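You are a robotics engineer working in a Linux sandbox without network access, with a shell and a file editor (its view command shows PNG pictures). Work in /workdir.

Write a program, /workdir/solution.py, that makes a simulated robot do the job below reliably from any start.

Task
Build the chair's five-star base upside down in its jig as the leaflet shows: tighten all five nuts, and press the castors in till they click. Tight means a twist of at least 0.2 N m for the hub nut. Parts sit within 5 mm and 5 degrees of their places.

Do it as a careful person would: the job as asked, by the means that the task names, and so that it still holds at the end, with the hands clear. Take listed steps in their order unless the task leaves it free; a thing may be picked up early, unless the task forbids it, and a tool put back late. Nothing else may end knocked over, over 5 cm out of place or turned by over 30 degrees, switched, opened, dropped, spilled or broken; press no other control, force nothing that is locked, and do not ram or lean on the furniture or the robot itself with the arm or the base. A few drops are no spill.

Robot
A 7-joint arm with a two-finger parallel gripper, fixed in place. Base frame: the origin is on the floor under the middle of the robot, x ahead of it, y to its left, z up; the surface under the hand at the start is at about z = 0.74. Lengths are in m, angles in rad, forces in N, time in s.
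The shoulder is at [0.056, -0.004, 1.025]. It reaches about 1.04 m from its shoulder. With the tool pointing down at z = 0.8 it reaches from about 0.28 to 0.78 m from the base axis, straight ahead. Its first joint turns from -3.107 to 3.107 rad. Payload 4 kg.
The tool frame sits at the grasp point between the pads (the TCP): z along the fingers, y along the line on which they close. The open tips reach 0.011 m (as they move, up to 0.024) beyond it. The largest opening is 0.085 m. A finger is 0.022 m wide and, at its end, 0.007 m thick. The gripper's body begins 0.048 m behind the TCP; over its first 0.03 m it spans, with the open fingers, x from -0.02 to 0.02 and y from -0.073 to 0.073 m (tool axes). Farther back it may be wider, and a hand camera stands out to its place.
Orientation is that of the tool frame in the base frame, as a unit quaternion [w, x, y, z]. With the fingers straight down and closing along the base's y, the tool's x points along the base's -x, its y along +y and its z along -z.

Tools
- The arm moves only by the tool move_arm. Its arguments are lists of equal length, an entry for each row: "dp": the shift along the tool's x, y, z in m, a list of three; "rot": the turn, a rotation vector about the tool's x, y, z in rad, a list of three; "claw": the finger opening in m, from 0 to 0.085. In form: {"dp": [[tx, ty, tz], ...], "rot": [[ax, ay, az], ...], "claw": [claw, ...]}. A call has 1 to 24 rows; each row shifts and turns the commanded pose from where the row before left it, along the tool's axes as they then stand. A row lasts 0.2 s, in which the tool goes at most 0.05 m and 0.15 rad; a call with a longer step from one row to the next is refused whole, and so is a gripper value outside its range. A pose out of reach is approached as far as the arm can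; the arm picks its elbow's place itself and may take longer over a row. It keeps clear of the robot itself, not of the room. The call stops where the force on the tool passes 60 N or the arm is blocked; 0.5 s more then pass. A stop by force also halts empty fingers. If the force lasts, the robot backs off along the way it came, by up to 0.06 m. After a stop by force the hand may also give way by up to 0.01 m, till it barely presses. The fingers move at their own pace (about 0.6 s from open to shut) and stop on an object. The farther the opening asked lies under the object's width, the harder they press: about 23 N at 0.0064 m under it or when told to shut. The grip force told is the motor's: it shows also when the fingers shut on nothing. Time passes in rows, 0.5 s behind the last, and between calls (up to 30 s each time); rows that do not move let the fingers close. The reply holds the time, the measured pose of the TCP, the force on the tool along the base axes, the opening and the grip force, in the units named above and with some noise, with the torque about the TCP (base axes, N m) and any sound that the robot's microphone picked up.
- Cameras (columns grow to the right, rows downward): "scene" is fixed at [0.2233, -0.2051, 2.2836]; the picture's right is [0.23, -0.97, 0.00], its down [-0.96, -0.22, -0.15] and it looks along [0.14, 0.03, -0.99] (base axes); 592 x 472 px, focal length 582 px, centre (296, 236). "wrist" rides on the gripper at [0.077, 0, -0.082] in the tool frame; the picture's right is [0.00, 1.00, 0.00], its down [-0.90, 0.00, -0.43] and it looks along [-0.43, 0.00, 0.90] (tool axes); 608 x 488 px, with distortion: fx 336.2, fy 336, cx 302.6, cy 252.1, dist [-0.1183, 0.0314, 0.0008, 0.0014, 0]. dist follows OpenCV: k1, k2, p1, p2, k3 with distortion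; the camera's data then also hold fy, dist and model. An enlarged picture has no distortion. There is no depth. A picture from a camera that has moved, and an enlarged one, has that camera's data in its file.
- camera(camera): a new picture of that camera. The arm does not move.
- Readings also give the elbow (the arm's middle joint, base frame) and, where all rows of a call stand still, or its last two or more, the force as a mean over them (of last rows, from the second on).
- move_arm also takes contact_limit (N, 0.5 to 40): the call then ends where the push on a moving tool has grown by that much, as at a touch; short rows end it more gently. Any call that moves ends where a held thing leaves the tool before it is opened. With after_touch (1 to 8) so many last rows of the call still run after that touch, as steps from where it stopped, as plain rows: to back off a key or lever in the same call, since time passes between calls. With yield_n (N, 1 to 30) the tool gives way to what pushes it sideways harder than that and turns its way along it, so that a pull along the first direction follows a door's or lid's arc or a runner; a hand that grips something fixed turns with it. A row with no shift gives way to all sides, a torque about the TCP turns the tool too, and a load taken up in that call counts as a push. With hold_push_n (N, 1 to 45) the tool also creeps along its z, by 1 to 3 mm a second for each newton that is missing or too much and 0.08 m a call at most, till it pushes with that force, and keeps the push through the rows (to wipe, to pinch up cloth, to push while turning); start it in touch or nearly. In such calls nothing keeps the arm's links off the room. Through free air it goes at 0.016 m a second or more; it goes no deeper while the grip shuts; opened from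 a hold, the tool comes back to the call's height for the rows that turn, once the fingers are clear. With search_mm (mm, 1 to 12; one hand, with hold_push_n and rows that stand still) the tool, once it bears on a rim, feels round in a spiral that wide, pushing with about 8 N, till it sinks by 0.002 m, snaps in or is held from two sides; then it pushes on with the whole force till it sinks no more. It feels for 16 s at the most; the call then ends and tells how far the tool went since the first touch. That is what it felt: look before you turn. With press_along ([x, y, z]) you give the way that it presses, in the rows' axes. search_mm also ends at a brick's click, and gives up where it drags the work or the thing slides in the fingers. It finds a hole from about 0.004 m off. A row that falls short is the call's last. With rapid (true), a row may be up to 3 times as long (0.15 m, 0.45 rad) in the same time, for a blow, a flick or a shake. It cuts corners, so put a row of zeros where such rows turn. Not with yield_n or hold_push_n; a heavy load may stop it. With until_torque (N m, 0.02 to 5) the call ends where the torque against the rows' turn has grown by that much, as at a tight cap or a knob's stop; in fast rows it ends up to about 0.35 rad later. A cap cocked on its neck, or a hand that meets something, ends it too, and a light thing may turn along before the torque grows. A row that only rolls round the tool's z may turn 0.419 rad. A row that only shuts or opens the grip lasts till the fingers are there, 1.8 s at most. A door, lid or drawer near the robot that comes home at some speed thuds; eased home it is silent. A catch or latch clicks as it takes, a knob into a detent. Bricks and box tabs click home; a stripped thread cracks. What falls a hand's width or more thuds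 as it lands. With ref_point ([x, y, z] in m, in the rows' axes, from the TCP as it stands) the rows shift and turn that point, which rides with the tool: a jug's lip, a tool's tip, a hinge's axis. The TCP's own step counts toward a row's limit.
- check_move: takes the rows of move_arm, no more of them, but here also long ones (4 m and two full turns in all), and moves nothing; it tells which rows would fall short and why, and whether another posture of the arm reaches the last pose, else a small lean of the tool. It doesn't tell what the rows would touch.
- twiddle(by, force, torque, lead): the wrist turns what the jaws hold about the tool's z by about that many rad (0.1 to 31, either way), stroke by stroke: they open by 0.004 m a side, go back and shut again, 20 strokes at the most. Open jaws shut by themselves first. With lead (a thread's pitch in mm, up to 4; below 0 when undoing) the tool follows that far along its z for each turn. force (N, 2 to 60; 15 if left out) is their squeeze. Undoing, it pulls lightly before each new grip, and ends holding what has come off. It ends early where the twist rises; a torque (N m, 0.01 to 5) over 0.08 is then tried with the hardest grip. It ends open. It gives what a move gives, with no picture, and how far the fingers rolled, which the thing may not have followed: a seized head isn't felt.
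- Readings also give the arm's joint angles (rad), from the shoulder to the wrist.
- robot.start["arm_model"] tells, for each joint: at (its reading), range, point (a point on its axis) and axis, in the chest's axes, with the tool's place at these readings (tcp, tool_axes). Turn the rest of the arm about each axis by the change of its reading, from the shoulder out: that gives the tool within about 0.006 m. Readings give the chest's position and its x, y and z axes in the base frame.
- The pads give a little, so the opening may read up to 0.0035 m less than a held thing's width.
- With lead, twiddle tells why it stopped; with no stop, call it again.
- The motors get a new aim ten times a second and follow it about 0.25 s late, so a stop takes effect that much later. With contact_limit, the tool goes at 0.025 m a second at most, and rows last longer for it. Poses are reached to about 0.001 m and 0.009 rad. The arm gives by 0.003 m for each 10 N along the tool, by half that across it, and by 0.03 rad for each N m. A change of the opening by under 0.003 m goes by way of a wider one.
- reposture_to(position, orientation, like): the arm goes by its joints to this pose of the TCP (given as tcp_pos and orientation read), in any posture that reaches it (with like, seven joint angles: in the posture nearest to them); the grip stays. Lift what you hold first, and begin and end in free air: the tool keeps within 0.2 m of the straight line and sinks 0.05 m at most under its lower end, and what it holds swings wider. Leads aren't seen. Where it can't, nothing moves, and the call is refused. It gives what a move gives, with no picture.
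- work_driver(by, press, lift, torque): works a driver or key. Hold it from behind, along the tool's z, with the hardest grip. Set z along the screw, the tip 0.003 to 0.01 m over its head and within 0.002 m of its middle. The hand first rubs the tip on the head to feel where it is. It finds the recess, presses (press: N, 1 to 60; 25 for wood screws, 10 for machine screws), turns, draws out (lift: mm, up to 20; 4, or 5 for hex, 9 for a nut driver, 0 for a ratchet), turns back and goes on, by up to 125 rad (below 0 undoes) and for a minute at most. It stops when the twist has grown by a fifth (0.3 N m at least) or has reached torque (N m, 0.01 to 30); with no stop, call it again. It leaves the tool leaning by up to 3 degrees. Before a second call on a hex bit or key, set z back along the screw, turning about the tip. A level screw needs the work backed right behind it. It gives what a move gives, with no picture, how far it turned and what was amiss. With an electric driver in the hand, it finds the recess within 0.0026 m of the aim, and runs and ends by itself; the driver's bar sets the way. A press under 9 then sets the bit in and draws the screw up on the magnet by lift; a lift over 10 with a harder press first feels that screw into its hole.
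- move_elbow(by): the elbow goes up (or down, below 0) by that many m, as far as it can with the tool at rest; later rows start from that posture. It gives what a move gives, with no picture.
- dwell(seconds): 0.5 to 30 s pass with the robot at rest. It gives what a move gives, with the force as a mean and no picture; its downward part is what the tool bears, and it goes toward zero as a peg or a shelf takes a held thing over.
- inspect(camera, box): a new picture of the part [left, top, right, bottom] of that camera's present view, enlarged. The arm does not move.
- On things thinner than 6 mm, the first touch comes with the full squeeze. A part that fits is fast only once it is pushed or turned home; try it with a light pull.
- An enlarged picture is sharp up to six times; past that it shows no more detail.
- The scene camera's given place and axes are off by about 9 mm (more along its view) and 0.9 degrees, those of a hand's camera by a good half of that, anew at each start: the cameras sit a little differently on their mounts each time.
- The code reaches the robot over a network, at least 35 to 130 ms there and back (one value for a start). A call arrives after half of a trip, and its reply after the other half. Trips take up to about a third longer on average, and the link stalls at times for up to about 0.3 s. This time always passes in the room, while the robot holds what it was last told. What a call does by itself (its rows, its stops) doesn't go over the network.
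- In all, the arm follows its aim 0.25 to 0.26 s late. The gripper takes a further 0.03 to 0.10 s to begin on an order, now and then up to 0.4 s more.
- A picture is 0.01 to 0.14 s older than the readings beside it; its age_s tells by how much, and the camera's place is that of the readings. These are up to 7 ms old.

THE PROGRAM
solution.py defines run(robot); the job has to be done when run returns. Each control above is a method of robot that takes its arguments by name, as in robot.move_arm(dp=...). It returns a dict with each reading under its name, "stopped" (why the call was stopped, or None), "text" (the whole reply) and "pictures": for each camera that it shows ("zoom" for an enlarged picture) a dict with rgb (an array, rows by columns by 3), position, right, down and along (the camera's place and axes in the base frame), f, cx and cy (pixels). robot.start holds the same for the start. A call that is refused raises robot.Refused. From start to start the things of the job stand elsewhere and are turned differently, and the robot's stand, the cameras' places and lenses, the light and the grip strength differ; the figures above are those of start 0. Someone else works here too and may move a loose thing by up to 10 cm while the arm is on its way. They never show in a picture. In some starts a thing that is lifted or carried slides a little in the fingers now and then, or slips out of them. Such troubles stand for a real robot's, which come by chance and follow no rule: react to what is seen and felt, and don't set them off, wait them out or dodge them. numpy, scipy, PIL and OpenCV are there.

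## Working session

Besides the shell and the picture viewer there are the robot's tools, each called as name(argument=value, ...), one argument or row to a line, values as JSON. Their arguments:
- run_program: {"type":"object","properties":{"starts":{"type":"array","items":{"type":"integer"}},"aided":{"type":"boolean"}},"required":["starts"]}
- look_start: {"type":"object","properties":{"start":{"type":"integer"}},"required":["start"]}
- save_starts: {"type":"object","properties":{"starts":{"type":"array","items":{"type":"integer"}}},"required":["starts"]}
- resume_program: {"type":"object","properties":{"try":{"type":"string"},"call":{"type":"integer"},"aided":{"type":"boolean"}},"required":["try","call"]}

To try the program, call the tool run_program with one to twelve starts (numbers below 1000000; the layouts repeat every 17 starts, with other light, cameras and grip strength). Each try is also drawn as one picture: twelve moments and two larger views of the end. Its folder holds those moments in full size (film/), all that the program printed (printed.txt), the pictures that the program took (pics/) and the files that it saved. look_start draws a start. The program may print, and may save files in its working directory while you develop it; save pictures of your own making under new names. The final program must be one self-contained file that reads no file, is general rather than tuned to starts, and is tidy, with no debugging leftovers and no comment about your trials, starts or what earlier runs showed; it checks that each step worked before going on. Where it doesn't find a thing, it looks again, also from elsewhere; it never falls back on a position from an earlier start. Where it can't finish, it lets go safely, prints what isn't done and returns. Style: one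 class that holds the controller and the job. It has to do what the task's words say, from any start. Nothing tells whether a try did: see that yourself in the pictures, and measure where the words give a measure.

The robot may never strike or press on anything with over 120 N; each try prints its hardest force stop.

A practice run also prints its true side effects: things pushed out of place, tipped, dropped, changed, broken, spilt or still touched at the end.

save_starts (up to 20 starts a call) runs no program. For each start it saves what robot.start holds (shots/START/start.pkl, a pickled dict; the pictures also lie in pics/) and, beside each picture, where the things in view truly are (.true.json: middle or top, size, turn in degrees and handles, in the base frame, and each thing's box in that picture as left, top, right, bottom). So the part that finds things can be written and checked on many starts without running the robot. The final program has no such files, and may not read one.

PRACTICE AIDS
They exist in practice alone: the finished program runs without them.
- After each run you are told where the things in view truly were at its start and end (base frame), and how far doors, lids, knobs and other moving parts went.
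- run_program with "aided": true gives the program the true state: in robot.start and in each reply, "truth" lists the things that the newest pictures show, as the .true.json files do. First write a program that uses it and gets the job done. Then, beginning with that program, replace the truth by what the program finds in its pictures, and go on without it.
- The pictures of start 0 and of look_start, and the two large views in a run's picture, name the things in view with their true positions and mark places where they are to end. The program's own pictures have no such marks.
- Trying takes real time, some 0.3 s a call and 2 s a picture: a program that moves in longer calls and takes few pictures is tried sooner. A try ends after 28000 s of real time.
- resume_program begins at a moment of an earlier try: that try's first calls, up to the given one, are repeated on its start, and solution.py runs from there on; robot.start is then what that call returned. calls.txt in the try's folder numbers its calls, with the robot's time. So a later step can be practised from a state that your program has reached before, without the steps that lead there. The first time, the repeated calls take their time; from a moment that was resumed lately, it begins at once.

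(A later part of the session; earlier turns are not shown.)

View /workdir/dev/v.png

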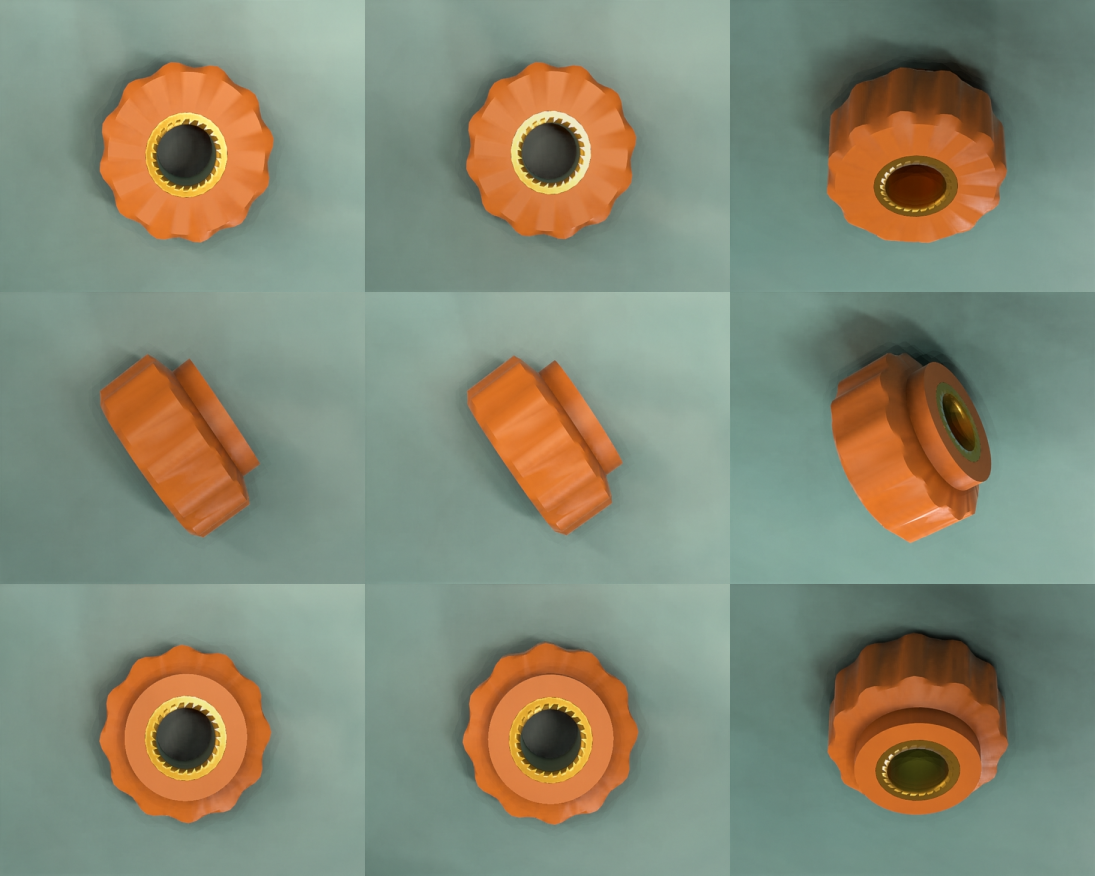

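```bash
cd /workdir && wc -l src/* && cat src/a_head.py src/c_class.py src/d_move.py
```

```text
  388 src/a_head.py
  152 src/b_see.py
   28 src/c_class.py
  151 src/d_move.py
  295 src/e_find.py
  231 src/f_hand.py
  265 src/g_job.py
 1510 total
"""Builds a chair's five-star base upside down in its jig: hub, legs, clamp plate, nuts, castors.

Every thing is a model made of convex solids. The wrist camera finds a part by its colour and outline and
measures it, on the table and again in the hand, by fitting the model's edges to the picture. Poses are
4x4 matrices in the base frame. A step that fails raises RuntimeError; the part is then sought again,
turned back upright by regrasping if it has fallen over, and the step is repeated.
"""
from itertools import product
from types import SimpleNamespace

import cv2
import numpy as np
from numpy.linalg import inv, norm
from scipy import ndimage
from scipy.spatial import ConvexHull
from scipy.spatial.transform import Rotation

UP = np.array([0.0, 0.0, 1.0])
FIFTH = 2 * np.pi / 5
TABLE = 0.74                   # rough height of the table; the jig gives the exact one
SHOULDER = np.array([0.06, 0.0, 1.025])
UPPER_ARM, FOREARM, WRIST = 0.421, 0.314, 0.3095
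SPAN = (0.255, 0.725)          # usable distances from the shoulder to the wrist joint
OPEN = 0.085
AREA = np.array([(0.1, -0.95), (1.15, 0.95)])      # corners of the maps
CELL, FINE = 0.003, 0.001                          # grids of the colour maps and of the height maps

STUD_CIRCLE, STUD_TOP = 0.066, 0.0595      # on the hub, from its underside
LEG_LENGTH, SOCKET_TOP = 0.204, 0.038      # on a leg, from the foot of its root hole
AXLE = (0.019, 0.0, 0.063)                 # on a castor, from the end of its stem
PITCH_MM, THREAD = 1.25, 0.0066            # a nut's pitch, and how far it is screwed down
TORQUE = 0.27                              # asked of each nut, with a reserve over the 0.2 N m that it needs


def pose(at=(0, 0, 0), turn=(0, 0, 0)):
    """Pose from a position and a rotation vector."""
    result = np.eye(4)
    result[:3, :3], result[:3, 3] = Rotation.from_rotvec(turn).as_matrix(), at
    return result


BACK = pose((0, 0, -0.04))                     # how the hand draws back from a thing
RACKED = pose((0, 0, 0.0085), (0, 0.05, 0))    # how a castor stands over the table in its rack


def spin(angle):
    return pose(turn=angle * UP)


def spins(count):
    return [spin(2 * np.pi * k / count) for k in range(count)]


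def raised(frame, height):
    return pose(height * UP) @ frame


def placed(frame, points):
    return np.asarray(points) @ frame[:3, :3].T + frame[:3, 3]


def rotation(frame):
    return Rotation.from_matrix(frame[:3, :3]).as_rotvec()


def yaw(frame):
    """Turn about the vertical of a pose, or of each in an array, whether its z points up or down."""
    sign = np.sign(frame[..., 2, 2])
    return np.arctan2(frame[..., 1, 0] - sign * frame[..., 0, 1], frame[..., 0, 0] + sign * frame[..., 1, 1])


def tilt(frame):
    return np.arccos(np.clip(frame[..., 2, 2], -1, 1))


def wrap(angle):
    return (angle + np.pi) % (2 * np.pi) - np.pi


def polar(point):
    """Bearing and distance of a point from the arm's first joint."""
    x, y = point[..., 0] - SHOULDER[0], point[..., 1] - SHOULDER[1]
    return np.arctan2(y, x), np.hypot(x, y)


def around(bearing, distance, height):
    return np.array([SHOULDER[0] + distance * np.cos(bearing), SHOULDER[1] + distance * np.sin(bearing), height])


def hand_pose(at, heading, lean=0.0):
    """Fingers down and the camera towards the heading; lean swings the fingertips that way."""
    return pose(at, heading * UP) @ pose(turn=(0, -lean, 0)) @ pose(turn=(np.pi, 0, 0))


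def arm_shape(tool):
    """For a tool pose, elbow up: the distance and bearing of the wrist, and the slopes of upper arm and forearm."""
    line = tool[..., :3, 3] - WRIST * tool[..., :3, 2] - SHOULDER
    span = norm(line, axis=-1)
    slope = np.arcsin(line[..., 2] / span)
    upper, lower = (np.arccos(np.clip((one ** 2 + span ** 2 - other ** 2) / (2 * one * span), -1, 1))
                    for one, other in ((UPPER_ARM, FOREARM), (FOREARM, UPPER_ARM)))
    return span, np.arctan2(line[..., 1], line[..., 0]), slope + upper, slope - lower


def joint_angles(tool):
    """The arm's plainest posture for a tool pose."""
    _, bearing, upper, lower = arm_shape(tool)
    wrist = inv(spin(bearing) @ pose(turn=(0, np.pi / 2 - lower, 0))) @ tool
    sign = 1 if wrist[0, 2] > 0 else -1
    return [bearing, np.pi / 2 - upper, 0.0, upper - lower, -np.arctan2(sign * wrist[1, 2], sign * wrist[0, 2]),
            sign * tilt(wrist), np.arctan2(sign * wrist[2, 1], sign * wrist[2, 0])]


def in_reach(tool):
    """Whether the arm gets to a tool pose with its wrist neither straight nor bent to the limit."""
    span, bearing, _, slope = arm_shape(tool)
    outward = np.cos(bearing) * tool[..., 0, 2] + np.sin(bearing) * tool[..., 1, 2]
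    bend = np.cos(slope) * outward + np.sin(slope) * tool[..., 2, 2]
    return (SPAN[0] < span) & (span < SPAN[1]) & (np.cos(2.0) < bend) & (bend < np.cos(0.15)) & (abs(bearing) < 2)


def within_reach(tool):
    """The nearest pose to which the arm stretches at the same height and attitude."""
    wrist = placed(tool, (0, 0, -WRIST))
    bearing, distance = polar(wrist)
    limits = np.sqrt(np.maximum(np.square(SPAN) - (wrist[2] - SHOULDER[2]) ** 2, 0))
    return pose(around(bearing, np.clip(distance, *limits), wrist[2]) - wrist) @ tool


def strain(tool):
    """How awkward a tool pose is for the arm; infinite where it or the way up from it is out of reach."""
    span, bearing, _, _ = arm_shape(tool)
    lean = np.pi - tilt(tool)
    cost = 0.3 * lean ** 2 + 0.003 * wrap(yaw(tool) - bearing) ** 2 + 5 * np.maximum(0, span - SPAN[1] + 0.03)
    return np.where(in_reach(tool) & in_reach(raised(tool, 0.05)) & (lean < 1.1), cost, np.inf)


def fingertip(width):
    """How far the fingertips reach beyond the TCP at this opening."""
    return np.sqrt(0.0575 ** 2 - (width / 2 - 0.0057) ** 2) - 0.033


def circle(radius, x=0.0, y=0.0, corners=32):
    angles = np.arange(corners) * 2 * np.pi / corners
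    return (x, y) + radius / np.cos(np.pi / corners) * np.c_[np.cos(angles), np.sin(angles)]


def rounded(centres, radius):
    """Outline of a convex polygon whose corners are arcs about these centres."""
    points = np.vstack([circle(radius, x, y, 20) for x, y in centres])
    return points[ConvexHull(points).vertices]


def oblong(start, end, half, radius):
    return rounded(product((start + radius, end - radius), (radius - half, half - radius)), radius)


def prism(outline, *heights):
    return np.vstack([np.c_[outline, np.full(len(outline), z)] for z in heights])


def fivefold(solids):
    return [placed(turn, solid) for turn in spins(5) for solid in solids]


def skin(solids, spacing):
    """Points spread over the surfaces of convex solids, with all their corners."""
    points = []
    for corners in solids:
        for a, b, c in corners[ConvexHull(corners).simplices]:
            steps = np.linspace(0, 1, int(max(norm(b - a), norm(c - a)) / spacing) + 2)
            shares = np.stack(np.meshgrid(steps, steps), -1).reshape(-1, 2)
            points.append(a + shares[shares.sum(1) < 1.001] @ [b - a, c - a])
    points = np.vstack(points)
    return np.vstack([points[np.unique((points / spacing).round(), axis=0, return_index=True)[1]], *solids])


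def outside(body, points):
    """How far points lie outside a convex body."""
    return (points @ body.planes[:, :3].T + body.planes[:, 3]).max(1)


def gap(model, points):
    """How near points come to a model, up to 0.01 m; below zero where they lie in it."""
    least = 0.01
    for body in model.bodies:
        least = outside(body, points[norm(points - body.middle, axis=1) < body.radius + least]).min(initial=least)
    return least


def height_at(heights, points):
    """Values of a height map under these points."""
    cells = np.clip(((points[..., :2] - AREA[0]) / FINE).astype(int), 0, np.array(heights.shape) - 1)
    return heights[cells[..., 0], cells[..., 1]]


def headroom(heights, frames, points):
    """How far the points, at a pose or at each in an array, stand over a height map."""
    points = points @ np.swapaxes(frames[..., :3, :3], -1, -2) + frames[..., None, :3, 3]
    return (points[..., 2] - height_at(heights, points)).min(-1)


def edge_samples(start, end, one, other, spacing):
    """Samples of an edge: place, direction and the normals of the two faces that meet there."""
    count = max(1, round(norm(end - start) / spacing))
    return [(start + (k + 0.5) / count * (end - start), (end - start) / norm(end - start), one, other)
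            for k in range(count)]


def convex_body(corners, spacing):
    hull = ConvexHull(corners)
    normals, edges = hull.equations[:, :3], []
    for (face, k), other in np.ndenumerate(hull.neighbors):
        if other > face and normals[face] @ normals[other] < 0.9999:
            edges += edge_samples(*corners[np.delete(hull.simplices[face], k)], normals[face], normals[other], spacing)
    middle = corners.mean(0)
    return SimpleNamespace(corners=corners, planes=np.unique(hull.equations.round(6), axis=0), edges=np.array(edges),
                           middle=middle, radius=norm(corners - middle, axis=1).max())


def shape(solids, marks=(), bores=(), spacing=0.003):
    """Model from the corners of convex solids and from outlines on level faces; of a bore only the near side shows."""
    bodies, edges = [convex_body(corners, spacing) for corners in solids], []
    for body in bodies:
        gaps = [outside(other, body.edges[:, 0]) for other in bodies if other is not body]
        edges += list(body.edges[np.min(gaps, axis=0) > 1e-4] if gaps else body.edges)
    for outline, is_bore in [(mark, False) for mark in marks] + [(bore, True) for bore in bores]:
        for start, end in zip(outline, np.roll(outline, -1, 0)):
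            edges += edge_samples(start, end, UP, np.cross(UP, end - start) if is_bore else -UP, spacing)
    return SimpleNamespace(bodies=bodies, edges=np.array(edges), corners=np.vstack(solids))


def jig_fittings():
    """The white parts on one arm of the jig: the hub's stop, the leg's pad and its two guides."""
    stop = placed(spin(FIFTH / 2), prism(oblong(0.079, 0.088, 0.017, 0.002), 0.012, 0.0185))
    pad = prism(oblong(0.225, 0.2866, 0.024, 0.003), 0.012, 0.02)
    return [stop, pad] + [prism(oblong(0.226, 0.247, 0.0035, 0.001) + (0, y), 0.02, 0.031) for y in (0.0185, -0.0185)]


def jig_shape():
    arm = prism(oblong(0.0, 0.292, 0.0277, 0.008), 0.0, 0.012)
    return shape([prism(circle(0.101, corners=90), 0.0, 0.012)] + fivefold([arm] + jig_fittings()[:2]),
                 marks=fivefold([prism(circle(0.004, 0.15, corners=16), 0.0122)]), spacing=0.005)


def leaflet_shape():
    """The leaflet on its slanting stand, from the middle of its lower edge."""
    return shape([np.array([(x, y, z) for x, z in ((0.0, 0.003), (0.14, 0.266), (0.14, 0.003))
                            for y in (0.209, -0.209)])], spacing=0.005)


def stud_solid(x):
    shank, end = circle(0.004, x, corners=16), circle(0.003, x, corners=16)
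    return np.vstack([prism(shank, 0.008, STUD_TOP - 0.001), prism(end, STUD_TOP)])


def pentagon_shape(thickness, collar, solids=(), bores=()):
    outline = rounded([0.0785 * turn[:2, 0] for turn in spins(5)], 0.014)
    return shape([prism(outline, 0.0, thickness), prism(circle(0.0285), 0.0, collar)] + fivefold(solids),
                 bores=[prism(circle(0.025), collar)] + fivefold(bores))


def leg_shape():
    top = prism(oblong(-0.0135, 0.0335, 0.0135, 0.003), 0.032)
    root = np.vstack([prism(oblong(-0.015, 0.035, 0.015, 0.0045), 0.0, 0.0305), top])
    shaft = np.array([(x, side * (half - inset), z)
                      for x, half, height in ((0.035, 0.015, 0.031), (0.192, 0.0115, 0.024))
                      for side, (inset, z) in product((1, -1), ((0, 0), (0, height - 0.004), (0.004, height)))])
    boss, hole = circle(0.0146, LEG_LENGTH), circle(0.0045, corners=24)
    return shape([root, shaft, prism(boss, 0.0, SOCKET_TOP)],
                 marks=[top, prism(hole, 0.032), prism(hole, 0.0), prism(boss, SOCKET_TOP),
                        prism(circle(0.0062, LEG_LENGTH, corners=24), SOCKET_TOP)])


def castor_shape(frame):
    upright = pose(AXLE, (np.pi / 2, 0, 0))
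    wheels = [np.vstack([prism(circle(0.0248), 0.0105 * side, 0.0228 * side),
                         prism(circle(0.0238), 0.0098 * side, 0.024 * side)]) for side in (1, -1)]
    caps = [prism(circle(0.0126), 0.024 * side, 0.0255 * side) for side in (1, -1)]
    stem = np.vstack([prism(circle(0.0053), 0.003, 0.022), prism(circle(0.004), 0.0)])
    housing = prism(oblong(-0.02, 0.02, 0.019, 0.008), -0.0099, 0.0099)
    barrel = np.vstack([prism(circle(0.0098), 0.022), prism(circle(0.0077), 0.051)])
    solids = [placed(upright, solid) for solid in wheels + caps + [housing]] + [stem, barrel]
    return shape([placed(frame, solid) for solid in solids], spacing=0.002)


def nut_shape():
    lobes, collar = circle(0.0123, corners=12), circle(0.0092, corners=24)
    body = np.vstack([prism(lobes, 0.004, 0.0135), prism(circle(0.0116, corners=12), 0.014), prism(collar, 0.002)])
    rings = [prism(circle(radius, corners=24), z) for radius, z in product((0.0042, 0.0059), (0.0, 0.014))]
    return shape([body, prism(collar, 0.0, 0.002)], marks=rings, spacing=0.0015)


def finger_solids(width, tip=None):
    inner, tip = width / 2, tip or fingertip(width)
    links = [(0.011, [(inner, tip), (inner + 0.007, tip), (inner + 0.013, tip - 0.0375), (inner, tip - 0.0375)]),
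             (0.0135, [(inner + 0.013, tip - 0.033), (inner + 0.031, tip - 0.048), (0.07, -0.085), (0.02, -0.08)]),
             (0.0195, [(inner + 0.003, tip - 0.04), (inner + 0.014, tip - 0.044), (0.02, -0.08), (0.01, -0.07)])]
    return [np.array([(x, side * y, z) for x in (half, -half) for y, z in outline])
            for (half, outline), side in product(links, (1, -1))]


def palm_solid(margin=0.0):
    return prism(circle(0.04 + margin, corners=12), margin - 0.078, -0.16)


def kind_of(name, model, **traits):
    """A kind of thing: how it looks, lies, is gripped and is put in place.

    level: height of its outline. fold: its symmetry. turns: ways round that look alike from above.
    twist: how far a first guess may be turned. support: least share of its edges that must show.
    attitudes: turns from upright in which it can lie, the handiest first, each with the tilt from which it falls into it.
    holds: points between the pads, each with its closing line and a cost. bite: how far the fingertips pass that point.
    side: the hand's largest sideways lean on it. entry: height over the seat at which the close fit begins.
    pins: the points that have to line up there. front: how far they must stand out on the camera's side.
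    feel: the push that tells a miss.
    """
    usual = dict(count=1, colour="grey", fold=1, turns=1, twist=0.08, support=0.45, attitudes=[((0, 0, 0), 0.0)],
                 side=0.0, pins=[(0, 0, 0)], front=-1.0, feel=2.0)
    middle = (model.corners.min(0) + model.corners.max(0)) / 2 * (UP if "fold" in traits else 1)
    return SimpleNamespace(name=name, model=model, middle=middle, size=norm(model.corners - middle, axis=1).max(),
                           skin=skin([body.corners for body in model.bodies], 0.008), **{**usual, **traits})


def thing_of(kind, frame, place=None, sure=True):
    """A thing at a pose. place: the number of the seat that it is on. sure: whether it was seen there."""
    return SimpleNamespace(kind=kind, frame=frame, place=place, sure=sure)


def middle_of(thing):
    return placed(thing.frame, thing.kind.middle)


def attitude_of(kind, frame):
    """Number of the attitude that is nearest to this pose."""
    ups = np.array([pose(turn=turn)[2, :3] for turn, _ in kind.attitudes])
    return int(np.max([ups @ (frame @ turn)[2, :3] for turn in spins(kind.fold)], axis=0).argmax())


def matched(kind, frame, other):
    """Of the poses in which a thing looks the same as in this one, the nearest to the other."""
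    return min((frame @ turn for turn in spins(kind.fold)), key=lambda one: norm(one - other))


def misfit(kind, frame, other):
    """How far a thing's corners lie apart at two poses, its symmetry apart."""
    return norm(placed(matched(kind, frame, other) - other, kind.model.corners), axis=1).max()


def fixture_kinds():
    rack = shape([prism(oblong(-0.189, 0.189, 0.0245, 0.002), 0.0, 0.029)], spacing=0.005)
    return (kind_of("jig", jig_shape(), colour="wood", level=0.012, fold=5),
            kind_of("jig's fittings", shape(fivefold(jig_fittings()), spacing=0.005), fold=5),
            kind_of("rack", rack, colour="wood", level=0.015, fold=2, twist=0.04, support=0.35),
            kind_of("racked castor", castor_shape(RACKED), count=5, level=0.07, turns=4, twist=0.25, support=0.55),
            kind_of("leaflet", leaflet_shape(), colour="any", level=0.01, turns=2, support=0.6))


def part_kinds():
    def all_round(height, count, cost=0.0):
        return [((0, 0, height), turn[:3, 0], cost) for turn in spins(2 * count)[:count]]

    x, y, z = np.eye(3)
    quarter = np.pi / 2
    studs = [STUD_CIRCLE * turn[:3, 0] for turn in spins(5)]
    hole = prism(circle(0.0045, STUD_CIRCLE, corners=16), 0.006)
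    shaft = [((along, 0, height), line, cost) for along, cost in ((0.078, 0.0), (0.055, 0.6), (0.1, 0.6))
             for height, line in ((0.016, y), (0.0145, z))]
    treads = [(AXLE + offset * y, (np.cos(angle), 0, np.sin(angle)), 1.0)
              for offset, angle in product((0.0185, -0.0185), np.radians(np.arange(0, 180, 20)))]
    return (
        kind_of("hub", pentagon_shape(0.008, 0.0395, solids=[stud_solid(STUD_CIRCLE)]), level=0.006, fold=5, support=0.55,
                holds=all_round(0.032, 20), bite=0.012, width=0.0565, opening=0.072, entry=0.007, pins=studs),
        kind_of("leg", leg_shape(), count=5, level=0.03, turns=2,
                attitudes=[(quarter * turn, 0.0) for turn in (0 * x, -y, x, -x, 2 * x)],
                holds=shaft, bite=0.012, width=0.0283, opening=0.042, side=0.45, entry=STUD_TOP - 0.008, front=0.03,
                feel=0.9),
        kind_of("clamp plate", pentagon_shape(0.006, 0.022, bores=[hole]), level=0.005, fold=5,
                holds=all_round(0.016, 20), bite=0.007, width=0.0565, opening=0.072, entry=STUD_TOP - 0.04, pins=studs),
        kind_of("nut", nut_shape(), count=5, colour="orange", level=0.011, fold=12, twist=0.26,
                attitudes=[(0 * x, 0.7), (quarter * x, 0.2), (2 * quarter * x, 0.0)],
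                holds=all_round(0.009, 6) + all_round(0.006, 6, 0.3), bite=0.006, width=0.0255, opening=0.038, side=0.25,
                entry=0.0065, feel=1.5),
        kind_of("castor", castor_shape(pose()), count=5, level=0.025, twist=0.25, support=0.55,
                attitudes=[(0.94 * y, 0.45), (-1.71 * y, 0.45), (quarter * x, 0.0), (-quarter * x, 0.0)],
                holds=[(AXLE, y, 0.0)] + treads, bite=0.016, width=0.052, opening=0.066, entry=0.0215, front=0.03))


class ChairBase:
    """The controller and the job."""

    def __init__(self, robot):
        self.robot = robot
        self.chance = np.random.default_rng(0)
        self.claw, self.heard = OPEN, ""
        self.held = None                # the part in the hand: kind, grip, pinch
        self.read(robot.start)
        self.camera_in_tool = inv(self.tool) @ self.mount_of(robot.start["pictures"]["wrist"])
        camera = placed(self.camera_in_tool, prism(oblong(-0.028, 0.028, 0.025, 0.006), -0.033, 0.011))
        self.hand_body = skin([palm_solid(0.003), camera, prism(circle(0.05, corners=8), -0.16, -WRIST)], 0.009)
        self.correction = np.eye(4)     # the camera's true pose in its given one
        self.table, self.table_tint, self.desk = TABLE, None, None
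        self.surveys = 0
        self.daring = 0.0               # how far chance may sway the choice of a grasp
        self.jig, self.fittings, self.rack, self.racked, self.leaflet = fixture_kinds()
        self.hub, self.leg, self.plate, self.nut, self.castor = self.kinds = part_kinds()
        self.fixed = []                 # the jig, first, and the other fixtures
        self.loose = []                 # parts lying about, in the order in which to take them
        self.built = []                 # parts that are home

    def things(self, but=None):
        return [thing for thing in self.fixed + self.loose + self.built if thing is not but]

    def forget(self, thing):
        self.loose = [other for other in self.loose if other is not thing]

    # Moving

    def read(self, reply):
        w, x, y, z = reply["orientation"]
        self.tool = pose(reply["tcp_pos"], Rotation.from_quat([x, y, z, w]).as_rotvec())
        self.width, self.joints = reply["width"], reply["joint angles"]
        self.force = np.array(reply.get("mean force", reply["force"]))
        self.heard += str(reply.get("heard") or "")
        if self.held and (self.width < 0.5 * self.held.kind.width or "left the tool" in (reply["stopped"] or "")):
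            raise RuntimeError(f"the {self.part_with().kind.name} slipped out of the fingers")
        return reply

    def carried(self):
        return thing_of(self.held.kind, self.tool @ self.held.grip, sure=False)

    def part_with(self):
        """Counts the held part as loose again, and as the next to be looked for."""
        self.loose.insert(0, self.carried())
        self.held = None
        return self.loose[0]

    def follow(self, path, still=0, **options):
        """Runs through these tool poses, one a row, and rests for some rows. Returns why it stopped, if it did."""
        rows = [inv(before) @ after for before, after in zip([self.tool] + path, path)] + [np.eye(4)] * still
        stopped = None
        while rows and not stopped:
            batch, rows = rows[:24], rows[24:]
            stopped = self.read(self.robot.move_arm(dp=[row[:3, 3].tolist() for row in batch],
                                                    rot=[rotation(row).tolist() for row in batch],
                                                    claw=[self.claw] * len(batch), **options))["stopped"]
        return stopped

    def straight(self, target, step=0.03, **options):
        """Moves the TCP, or the origin of what it holds, along a straight line."""
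        grip = self.held.grip if self.held else np.eye(4)
        start, end = self.tool @ grip, target @ grip
        shift, turn = end[:3, 3] - start[:3, 3], rotation(inv(start) @ end)
        count = int(max(norm(shift) / step, norm(turn) / 0.1)) + 1
        return self.follow([pose(shift * k / count) @ start @ pose(turn=turn * k / count) @ inv(grip)
                            for k in range(1, count + 1)], **options)

    def creep(self, target, limit, step=0.004):
        """Moves to the target, unless a push of that many newtons builds up. Tells whether one did."""
        free = self.force
        for _ in range(3):
            if not self.straight(target, step, contact_limit=limit):
                return False
            self.follow([], still=3)
            if norm(self.force - free) > limit / 2:
                break
        return True

    def nudge(self, target, still=0):
        """One small step to the target's height and most of the way to the rest of it, since small moves overshoot."""
        shift = (target[:3, 3] - self.tool[:3, 3]) * (0.65, 0.65, 1.0)
        self.straight(pose(shift) @ self.tool @ pose(turn=0.65 * rotation(inv(self.tool) @ target)), still=still)

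    def settle(self, target, pins=((0, 0, 0),)):
        """Nudges the tool until the pins, given in its axes, stand where they would at the target."""
        for tolerance in np.linspace(0.0003, 0.0008, 14):
            error = placed(target, pins) - placed(self.tool, pins)
            askew = norm(rotation(inv(self.tool) @ target))
            if norm(error * (1, 1, 0.4), axis=1).max() < tolerance and askew < 25 * tolerance:
                break
            self.nudge(target)

    def set_claw(self, opening):
        if opening != self.claw:
            self.claw = opening
            self.follow([], still=1)

    def weigh(self, rows=8):
        """Mean upward force on the tool at rest."""
        self.follow([], still=rows)
        return self.force[2]

    def relief(self, things, margin):
        """Height map of the table with these things on it, each widened by the margin."""
        heights = np.full(((AREA[1] - AREA[0]) / FINE).astype(int), self.table, np.float32)
        for thing in things:
            for body in thing.kind.model.bodies:
                corners, planes = placed(thing.frame, body.corners), body.planes @ inv(thing.frame)
                outline = np.clip((corners[:, :2] - AREA[0]) / FINE, 0, np.array(heights.shape) - 1).astype(np.int32)
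                low = outline.min(0)
                mask = np.zeros(outline.max(0) - low + 1, np.uint8)
                cells = np.argwhere(cv2.fillConvexPoly(mask, cv2.convexHull(np.fliplr(outline - low).copy()), 1)) + low
                roof = planes[planes[:, 2] > 0.2]
                tops = -((AREA[0] + (cells + 0.5) * FINE) @ roof[:, :2].T + roof[:, 3]) / roof[:, 2]
                heights[tuple(cells.T)] = np.maximum(heights[tuple(cells.T)], tops.min(1, initial=corners[:, 2].max()))
        return ndimage.maximum_filter(heights, 2 * round(margin / FINE) + 1)

    def safe_heights(self, tools):
        """TCP heights at which the hand and its load, posed like this, pass over all that is or may be there."""
        movable = [thing for thing in self.loose if thing.kind is not self.castor]
        heights = np.maximum(self.relief(self.things(), 0.015), self.relief(movable, 0.1))
        floor = 0.02 if self.held else 0.05 if self.fixed and all(thing.sure for thing in self.loose) else 0.12
        heights = np.maximum(heights, self.table + floor)
        points = [self.hand_body, skin(finger_solids(self.width), 0.01)]
        if self.held:
            points.append(placed(self.held.grip, self.held.kind.skin))
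        return tools[:, 2, 3] + 0.012 - headroom(heights, tools, np.vstack(points))

    def travel(self, target):
        """Rises, swings round the first joint over what is in the way, and sinks to the target."""
        def coordinates(tool, joints):
            bearing, distance = polar(tool[:3, 3])
            roll = joints[4] + joints[6]
            return np.r_[bearing, distance, tool[2, 3], roll + wrap(yaw(tool) - bearing - roll),
                         rotation(inv(hand_pose((0, 0, 0), yaw(tool))) @ tool)]

        def tool_at(point):
            return within_reach(hand_pose(around(*point[:3]), point[0] + point[3]) @ pose(turn=point[4:]))

        def line(one, other):
            return np.linspace(one, other, int(norm((other - one) * [200, 200, 200, 50, 50, 50, 50])) + 2)

        start, end = coordinates(self.tool, self.joints), coordinates(target, joint_angles(target))
        if abs(end[3]) > 2.9 and abs(end[3] - start[3]) > np.pi and abs(start[3]) > 2:
            end[3] -= 2 * np.pi * np.sign(end[3])
        flight = line(start, end)
        needed = np.maximum(flight[:, 2], self.safe_heights(np.array([tool_at(point) for point in flight])))
        ramps = 0.002 * abs(np.subtract.outer(*[np.arange(len(flight))] * 2))
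        flight[:, 2] = (needed - ramps).max(1)
        step, path = 0.027 if self.held else 0.039, [self.tool]
        for stretch in (line(start, flight[0]), flight, line(flight[-1], end)):
            for tool in map(tool_at, stretch):
                row = inv(path[-1]) @ tool
                if norm(row[:3, 3]) > step or norm(rotation(row)) > 0.115:
                    path.append(tool)
            path.append(tool)
        stopped = self.follow(path[1:])
        error = inv(self.tool) @ tool
        if norm(error[:3, 3]) > 0.015 or norm(rotation(error)) > 0.05:
            if norm(self.force) > 15:
                raise RuntimeError(f"the arm was stopped on its way: {stopped}")
            self.repose(tool, flight[:, 2].max() + 0.07)

    def repose(self, target, height):
        """Goes over the target at that height by the joints, where the present posture can't follow, and sinks to it."""
        self.straight(within_reach(raised(self.tool, max(0.0, height - self.tool[2, 3]))))
        above = within_reach(raised(target, height - target[2, 3]))
        x, y, z, w = Rotation.from_matrix(above[:3, :3]).as_quat()
        try:
            self.read(self.robot.reposture_to(position=above[:3, 3].tolist(), orientation=[w, x, y, z],
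                                              like=np.clip(joint_angles(above), -3, 3).tolist()))
        except self.robot.Refused as reason:
            raise RuntimeError(f"the arm can't get there: {reason}")
        self.straight(target)
        if norm((self.tool - target)[:3, 3]) > 0.015:
            raise RuntimeError("the arm fell short")
```

```bash
cd /workdir && cat src/b_see.py
```

```text
    # Seeing

    @staticmethod
    def mount_of(data):
        axes = np.array([data["right"], data["down"], data["along"]]).T
        return pose(data["position"], Rotation.from_matrix(axes).as_rotvec())

    def picture(self):
        """A new view from the wrist camera."""
        data = self.robot.camera(camera="wrist")["pictures"]["wrist"]
        return SimpleNamespace(image=cv2.GaussianBlur(data["rgb"].astype(np.float32), (0, 0), 0.8),
                               mount=self.mount_of(data), focal=np.array([data["f"], data.get("fy", data["f"])]),
                               centre=np.array([data["cx"], data["cy"]]) - 0.5, dist=data.get("dist", [0] * 5),
                               tool=self.tool, hand=shape(finger_solids(self.width) + [palm_solid()], spacing=0.005))

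    def eye(self, view):
        return view.mount @ self.correction

    @staticmethod
    def pixels(view, points):
        """Pixels of points given in the camera's axes; those far outside its field stay far outside."""
        flat = points[..., :2] / np.maximum(points[..., 2:], 0.005)
        x, y = flat[..., 0], flat[..., 1]
        k1, k2, p1, p2, _ = view.dist
        square = np.minimum(x * x + y * y, 2.0)
        scale = 1 + k1 * square + k2 * square ** 2 + 2 * (p1 * y + p2 * x) * (square < 2.0)
        return (flat * scale[..., None] + square[..., None] * (p2, p1)) * view.focal + view.centre

    def project(self, view, points):
        return self.pixels(view, placed(inv(self.eye(view)), points))

    @staticmethod
    def hidden(points, eye, model, frame, margin):
        """Which points the model, grown by the margin, hides from the eye."""
        points, eye = placed(inv(frame), points), placed(inv(frame), eye)
        rays = (points - eye) / norm(points - eye, axis=1)[:, None]
        result = np.zeros(len(points), bool)
        for body in model.bodies:
            near = (rays @ (body.middle - eye)) ** 2 > norm(body.middle - eye) ** 2 - (body.radius + 0.005) ** 2
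            if not near.any():
                continue
            normals, offsets = body.planes[:, :3], body.planes[:, 3] - margin
            start = points[near] @ normals.T + offsets
            slope = normals @ eye + offsets - start
            crossing = -start / np.where(slope == 0, 1e-12, slope)
            enter = np.where(slope < 0, crossing, 0).max(1, initial=0)
            leave = np.where(slope >= 0, crossing, 1).min(1, initial=1)
            result[near] |= enter < leave
        return result

    def outline(self, model, frame, view, cover):
        """The model's edge samples that show in a view; cover lists other things that may hide them."""
        eye = self.eye(view)
        sight = placed(inv(frame), eye[:3, 3]) - model.edges[:, 0]
        facing = (model.edges[:, 2:] * sight[:, None]).sum(2) > 0
        edges = model.edges[facing[:, 0] != facing[:, 1]]
        points = placed(frame, edges[:, 0])
        spots = self.project(view, points)
        shown = ((spots > 4) & (spots < np.array(view.image.shape[1::-1]) - 5)).all(1)
        screens = [(model, frame, -0.0002), (view.hand, view.tool, 0.001)]
        for screen in screens + [(thing.kind.model, thing.frame, 0.0005) for thing in cover]:
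            shown[shown] = ~self.hidden(points[shown], eye[:3, 3], *screen)
        return edges[shown]

    def edge_profiles(self, model, views, cover, change, values, spread):
        """Across each edge sample: how its place moves with the values, and the picture's contrast per half pixel."""
        slopes, lines = [], []
        for view in views:
            def in_camera(these):
                frame, correction = change(these)
                return inv(view.mount @ correction) @ frame

            edges = self.outline(model, change(values)[0], view, cover)
            frame = in_camera(values)
            spots = self.pixels(view, placed(frame, edges[:, 0]))
            along = self.pixels(view, placed(frame, edges[:, 0] + 1e-4 * edges[:, 1])) - spots
            across = np.c_[-along[:, 1], along[:, 0]] / norm(along, axis=1)[:, None]
            moved = [self.pixels(view, placed(in_camera(values + step), edges[:, 0]))
                     for step in 1e-5 * np.eye(len(values))]
            slopes.append(((np.array(moved) - spots) * across).sum(2).T / 1e-5)
            lines.append((view.image, spots, across))
        slopes = np.vstack(slopes)
        reach = int(2 * min(90, 6 + 1.5 * norm(slopes * spread, axis=1).max(initial=0)))
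        steps = np.arange(-reach, reach + 1)[None, :, None] / 2
        profiles = [cv2.remap(image, (spots[:, None] + steps * across[:, None]).astype(np.float32), None,
                              cv2.INTER_CUBIC, borderMode=cv2.BORDER_REPLICATE)
                    for image, spots, across in lines if len(spots)]
        if len(slopes) < 12:
            return None, None
        return slopes, 2 * norm(ndimage.gaussian_filter1d(np.vstack(profiles), 1.2, axis=1, order=1), axis=2)

    def search(self, slopes, strength, spread):
        """The change within the spread that puts most edge samples on edges, by a narrowing random search."""
        every = max(1, len(slopes) // 400)
        slopes, strength = slopes[::every], strength[::every]
        rows, reach = np.arange(len(slopes)), strength.shape[1] // 2
        typical = 2 * np.median(norm(slopes * spread, axis=1))
        best = np.zeros((1, len(spread)))
        for scale in (1.0, 0.35, 0.12, 0.04):
            tries = best[self.chance.integers(len(best), size=2000)]
            tries = np.vstack([best, np.clip(tries + scale * self.chance.uniform(-1, 1, tries.shape), -1, 1)])
            slack = max(1.5, typical * scale / 6)
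            reward = ndimage.gaussian_filter1d(ndimage.maximum_filter1d(strength, int(slack) * 2 + 1), slack / 2)
            columns = np.clip(reach + 2 * (tries * spread) @ slopes.T + 0.5, 0, 2 * reach).astype(int)
            best = tries[np.argsort(0.02 * (tries ** 2).mean(1) - reward[rows, columns].mean(1))[:25]]
        return best[0] * spread

    def align(self, model, views, change, spread, cover=()):
        """Fits values, each off by up to its spread; change(values) gives the model's pose and the camera's correction.

        Returns the values and the share of the model's edges that the pictures bear out.
        """
        spread = np.asarray(spread, float)
        values, support = np.zeros(len(spread)), 0.0
        for scale in (1.0, 0.2, 0.0, 0.0, 0.0):
            slopes, contrast = self.edge_profiles(model, views, cover, change, values, spread * scale)
            if slopes is None:
                return values, 0.0
            before, after = np.roll(contrast, 1, 1), np.roll(contrast, -1, 1)
            strength = np.where((contrast >= before) & (contrast >= after), contrast ** 2 / (contrast ** 2 + 25), 0)
            if scale:
                values = values + self.search(slopes, strength, spread * scale)
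                continue
            steps = (np.arange(contrast.shape[1]) - contrast.shape[1] // 2) / 2
            peak = np.arange(len(slopes)), np.argmax(strength * np.exp(-steps ** 2 / 6), axis=1)
            bend = np.minimum(before[peak] + after[peak] - 2 * contrast[peak], -1e-6)
            offsets = steps[peak[1]] + np.clip((before[peak] - after[peak]) / (4 * bend), -0.5, 0.5)
            step = np.zeros(len(values))
            for _ in range(6):
                misses = offsets - slopes @ step
                weighted = slopes.T * (strength[peak] / (1 + (misses / 0.6) ** 2))
                step = np.linalg.solve(weighted @ slopes + np.diag(6 / spread ** 2),
                                       weighted @ offsets - 6 * values / spread ** 2)
            values = values + step
            support = np.mean(strength[peak] * (abs(misses) < 1.2))
        return values, support

    def measure(self, model, guess, views, spread, about=None, cover=()):
        """Pose of a model near a guess, and its support. The spread is along and round the axes of the frame about."""
        about = pose(guess[:3, 3]) if about is None else about
        spread = np.array(spread, float)
        free = spread > 0

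        def change(values):
            full = np.zeros(6)
            full[free] = values
            return about @ pose(full[:3], full[3:]) @ inv(about) @ guess, self.correction

        values, support = self.align(model, views, change, spread[free], cover)
        return change(values)[0], support
```

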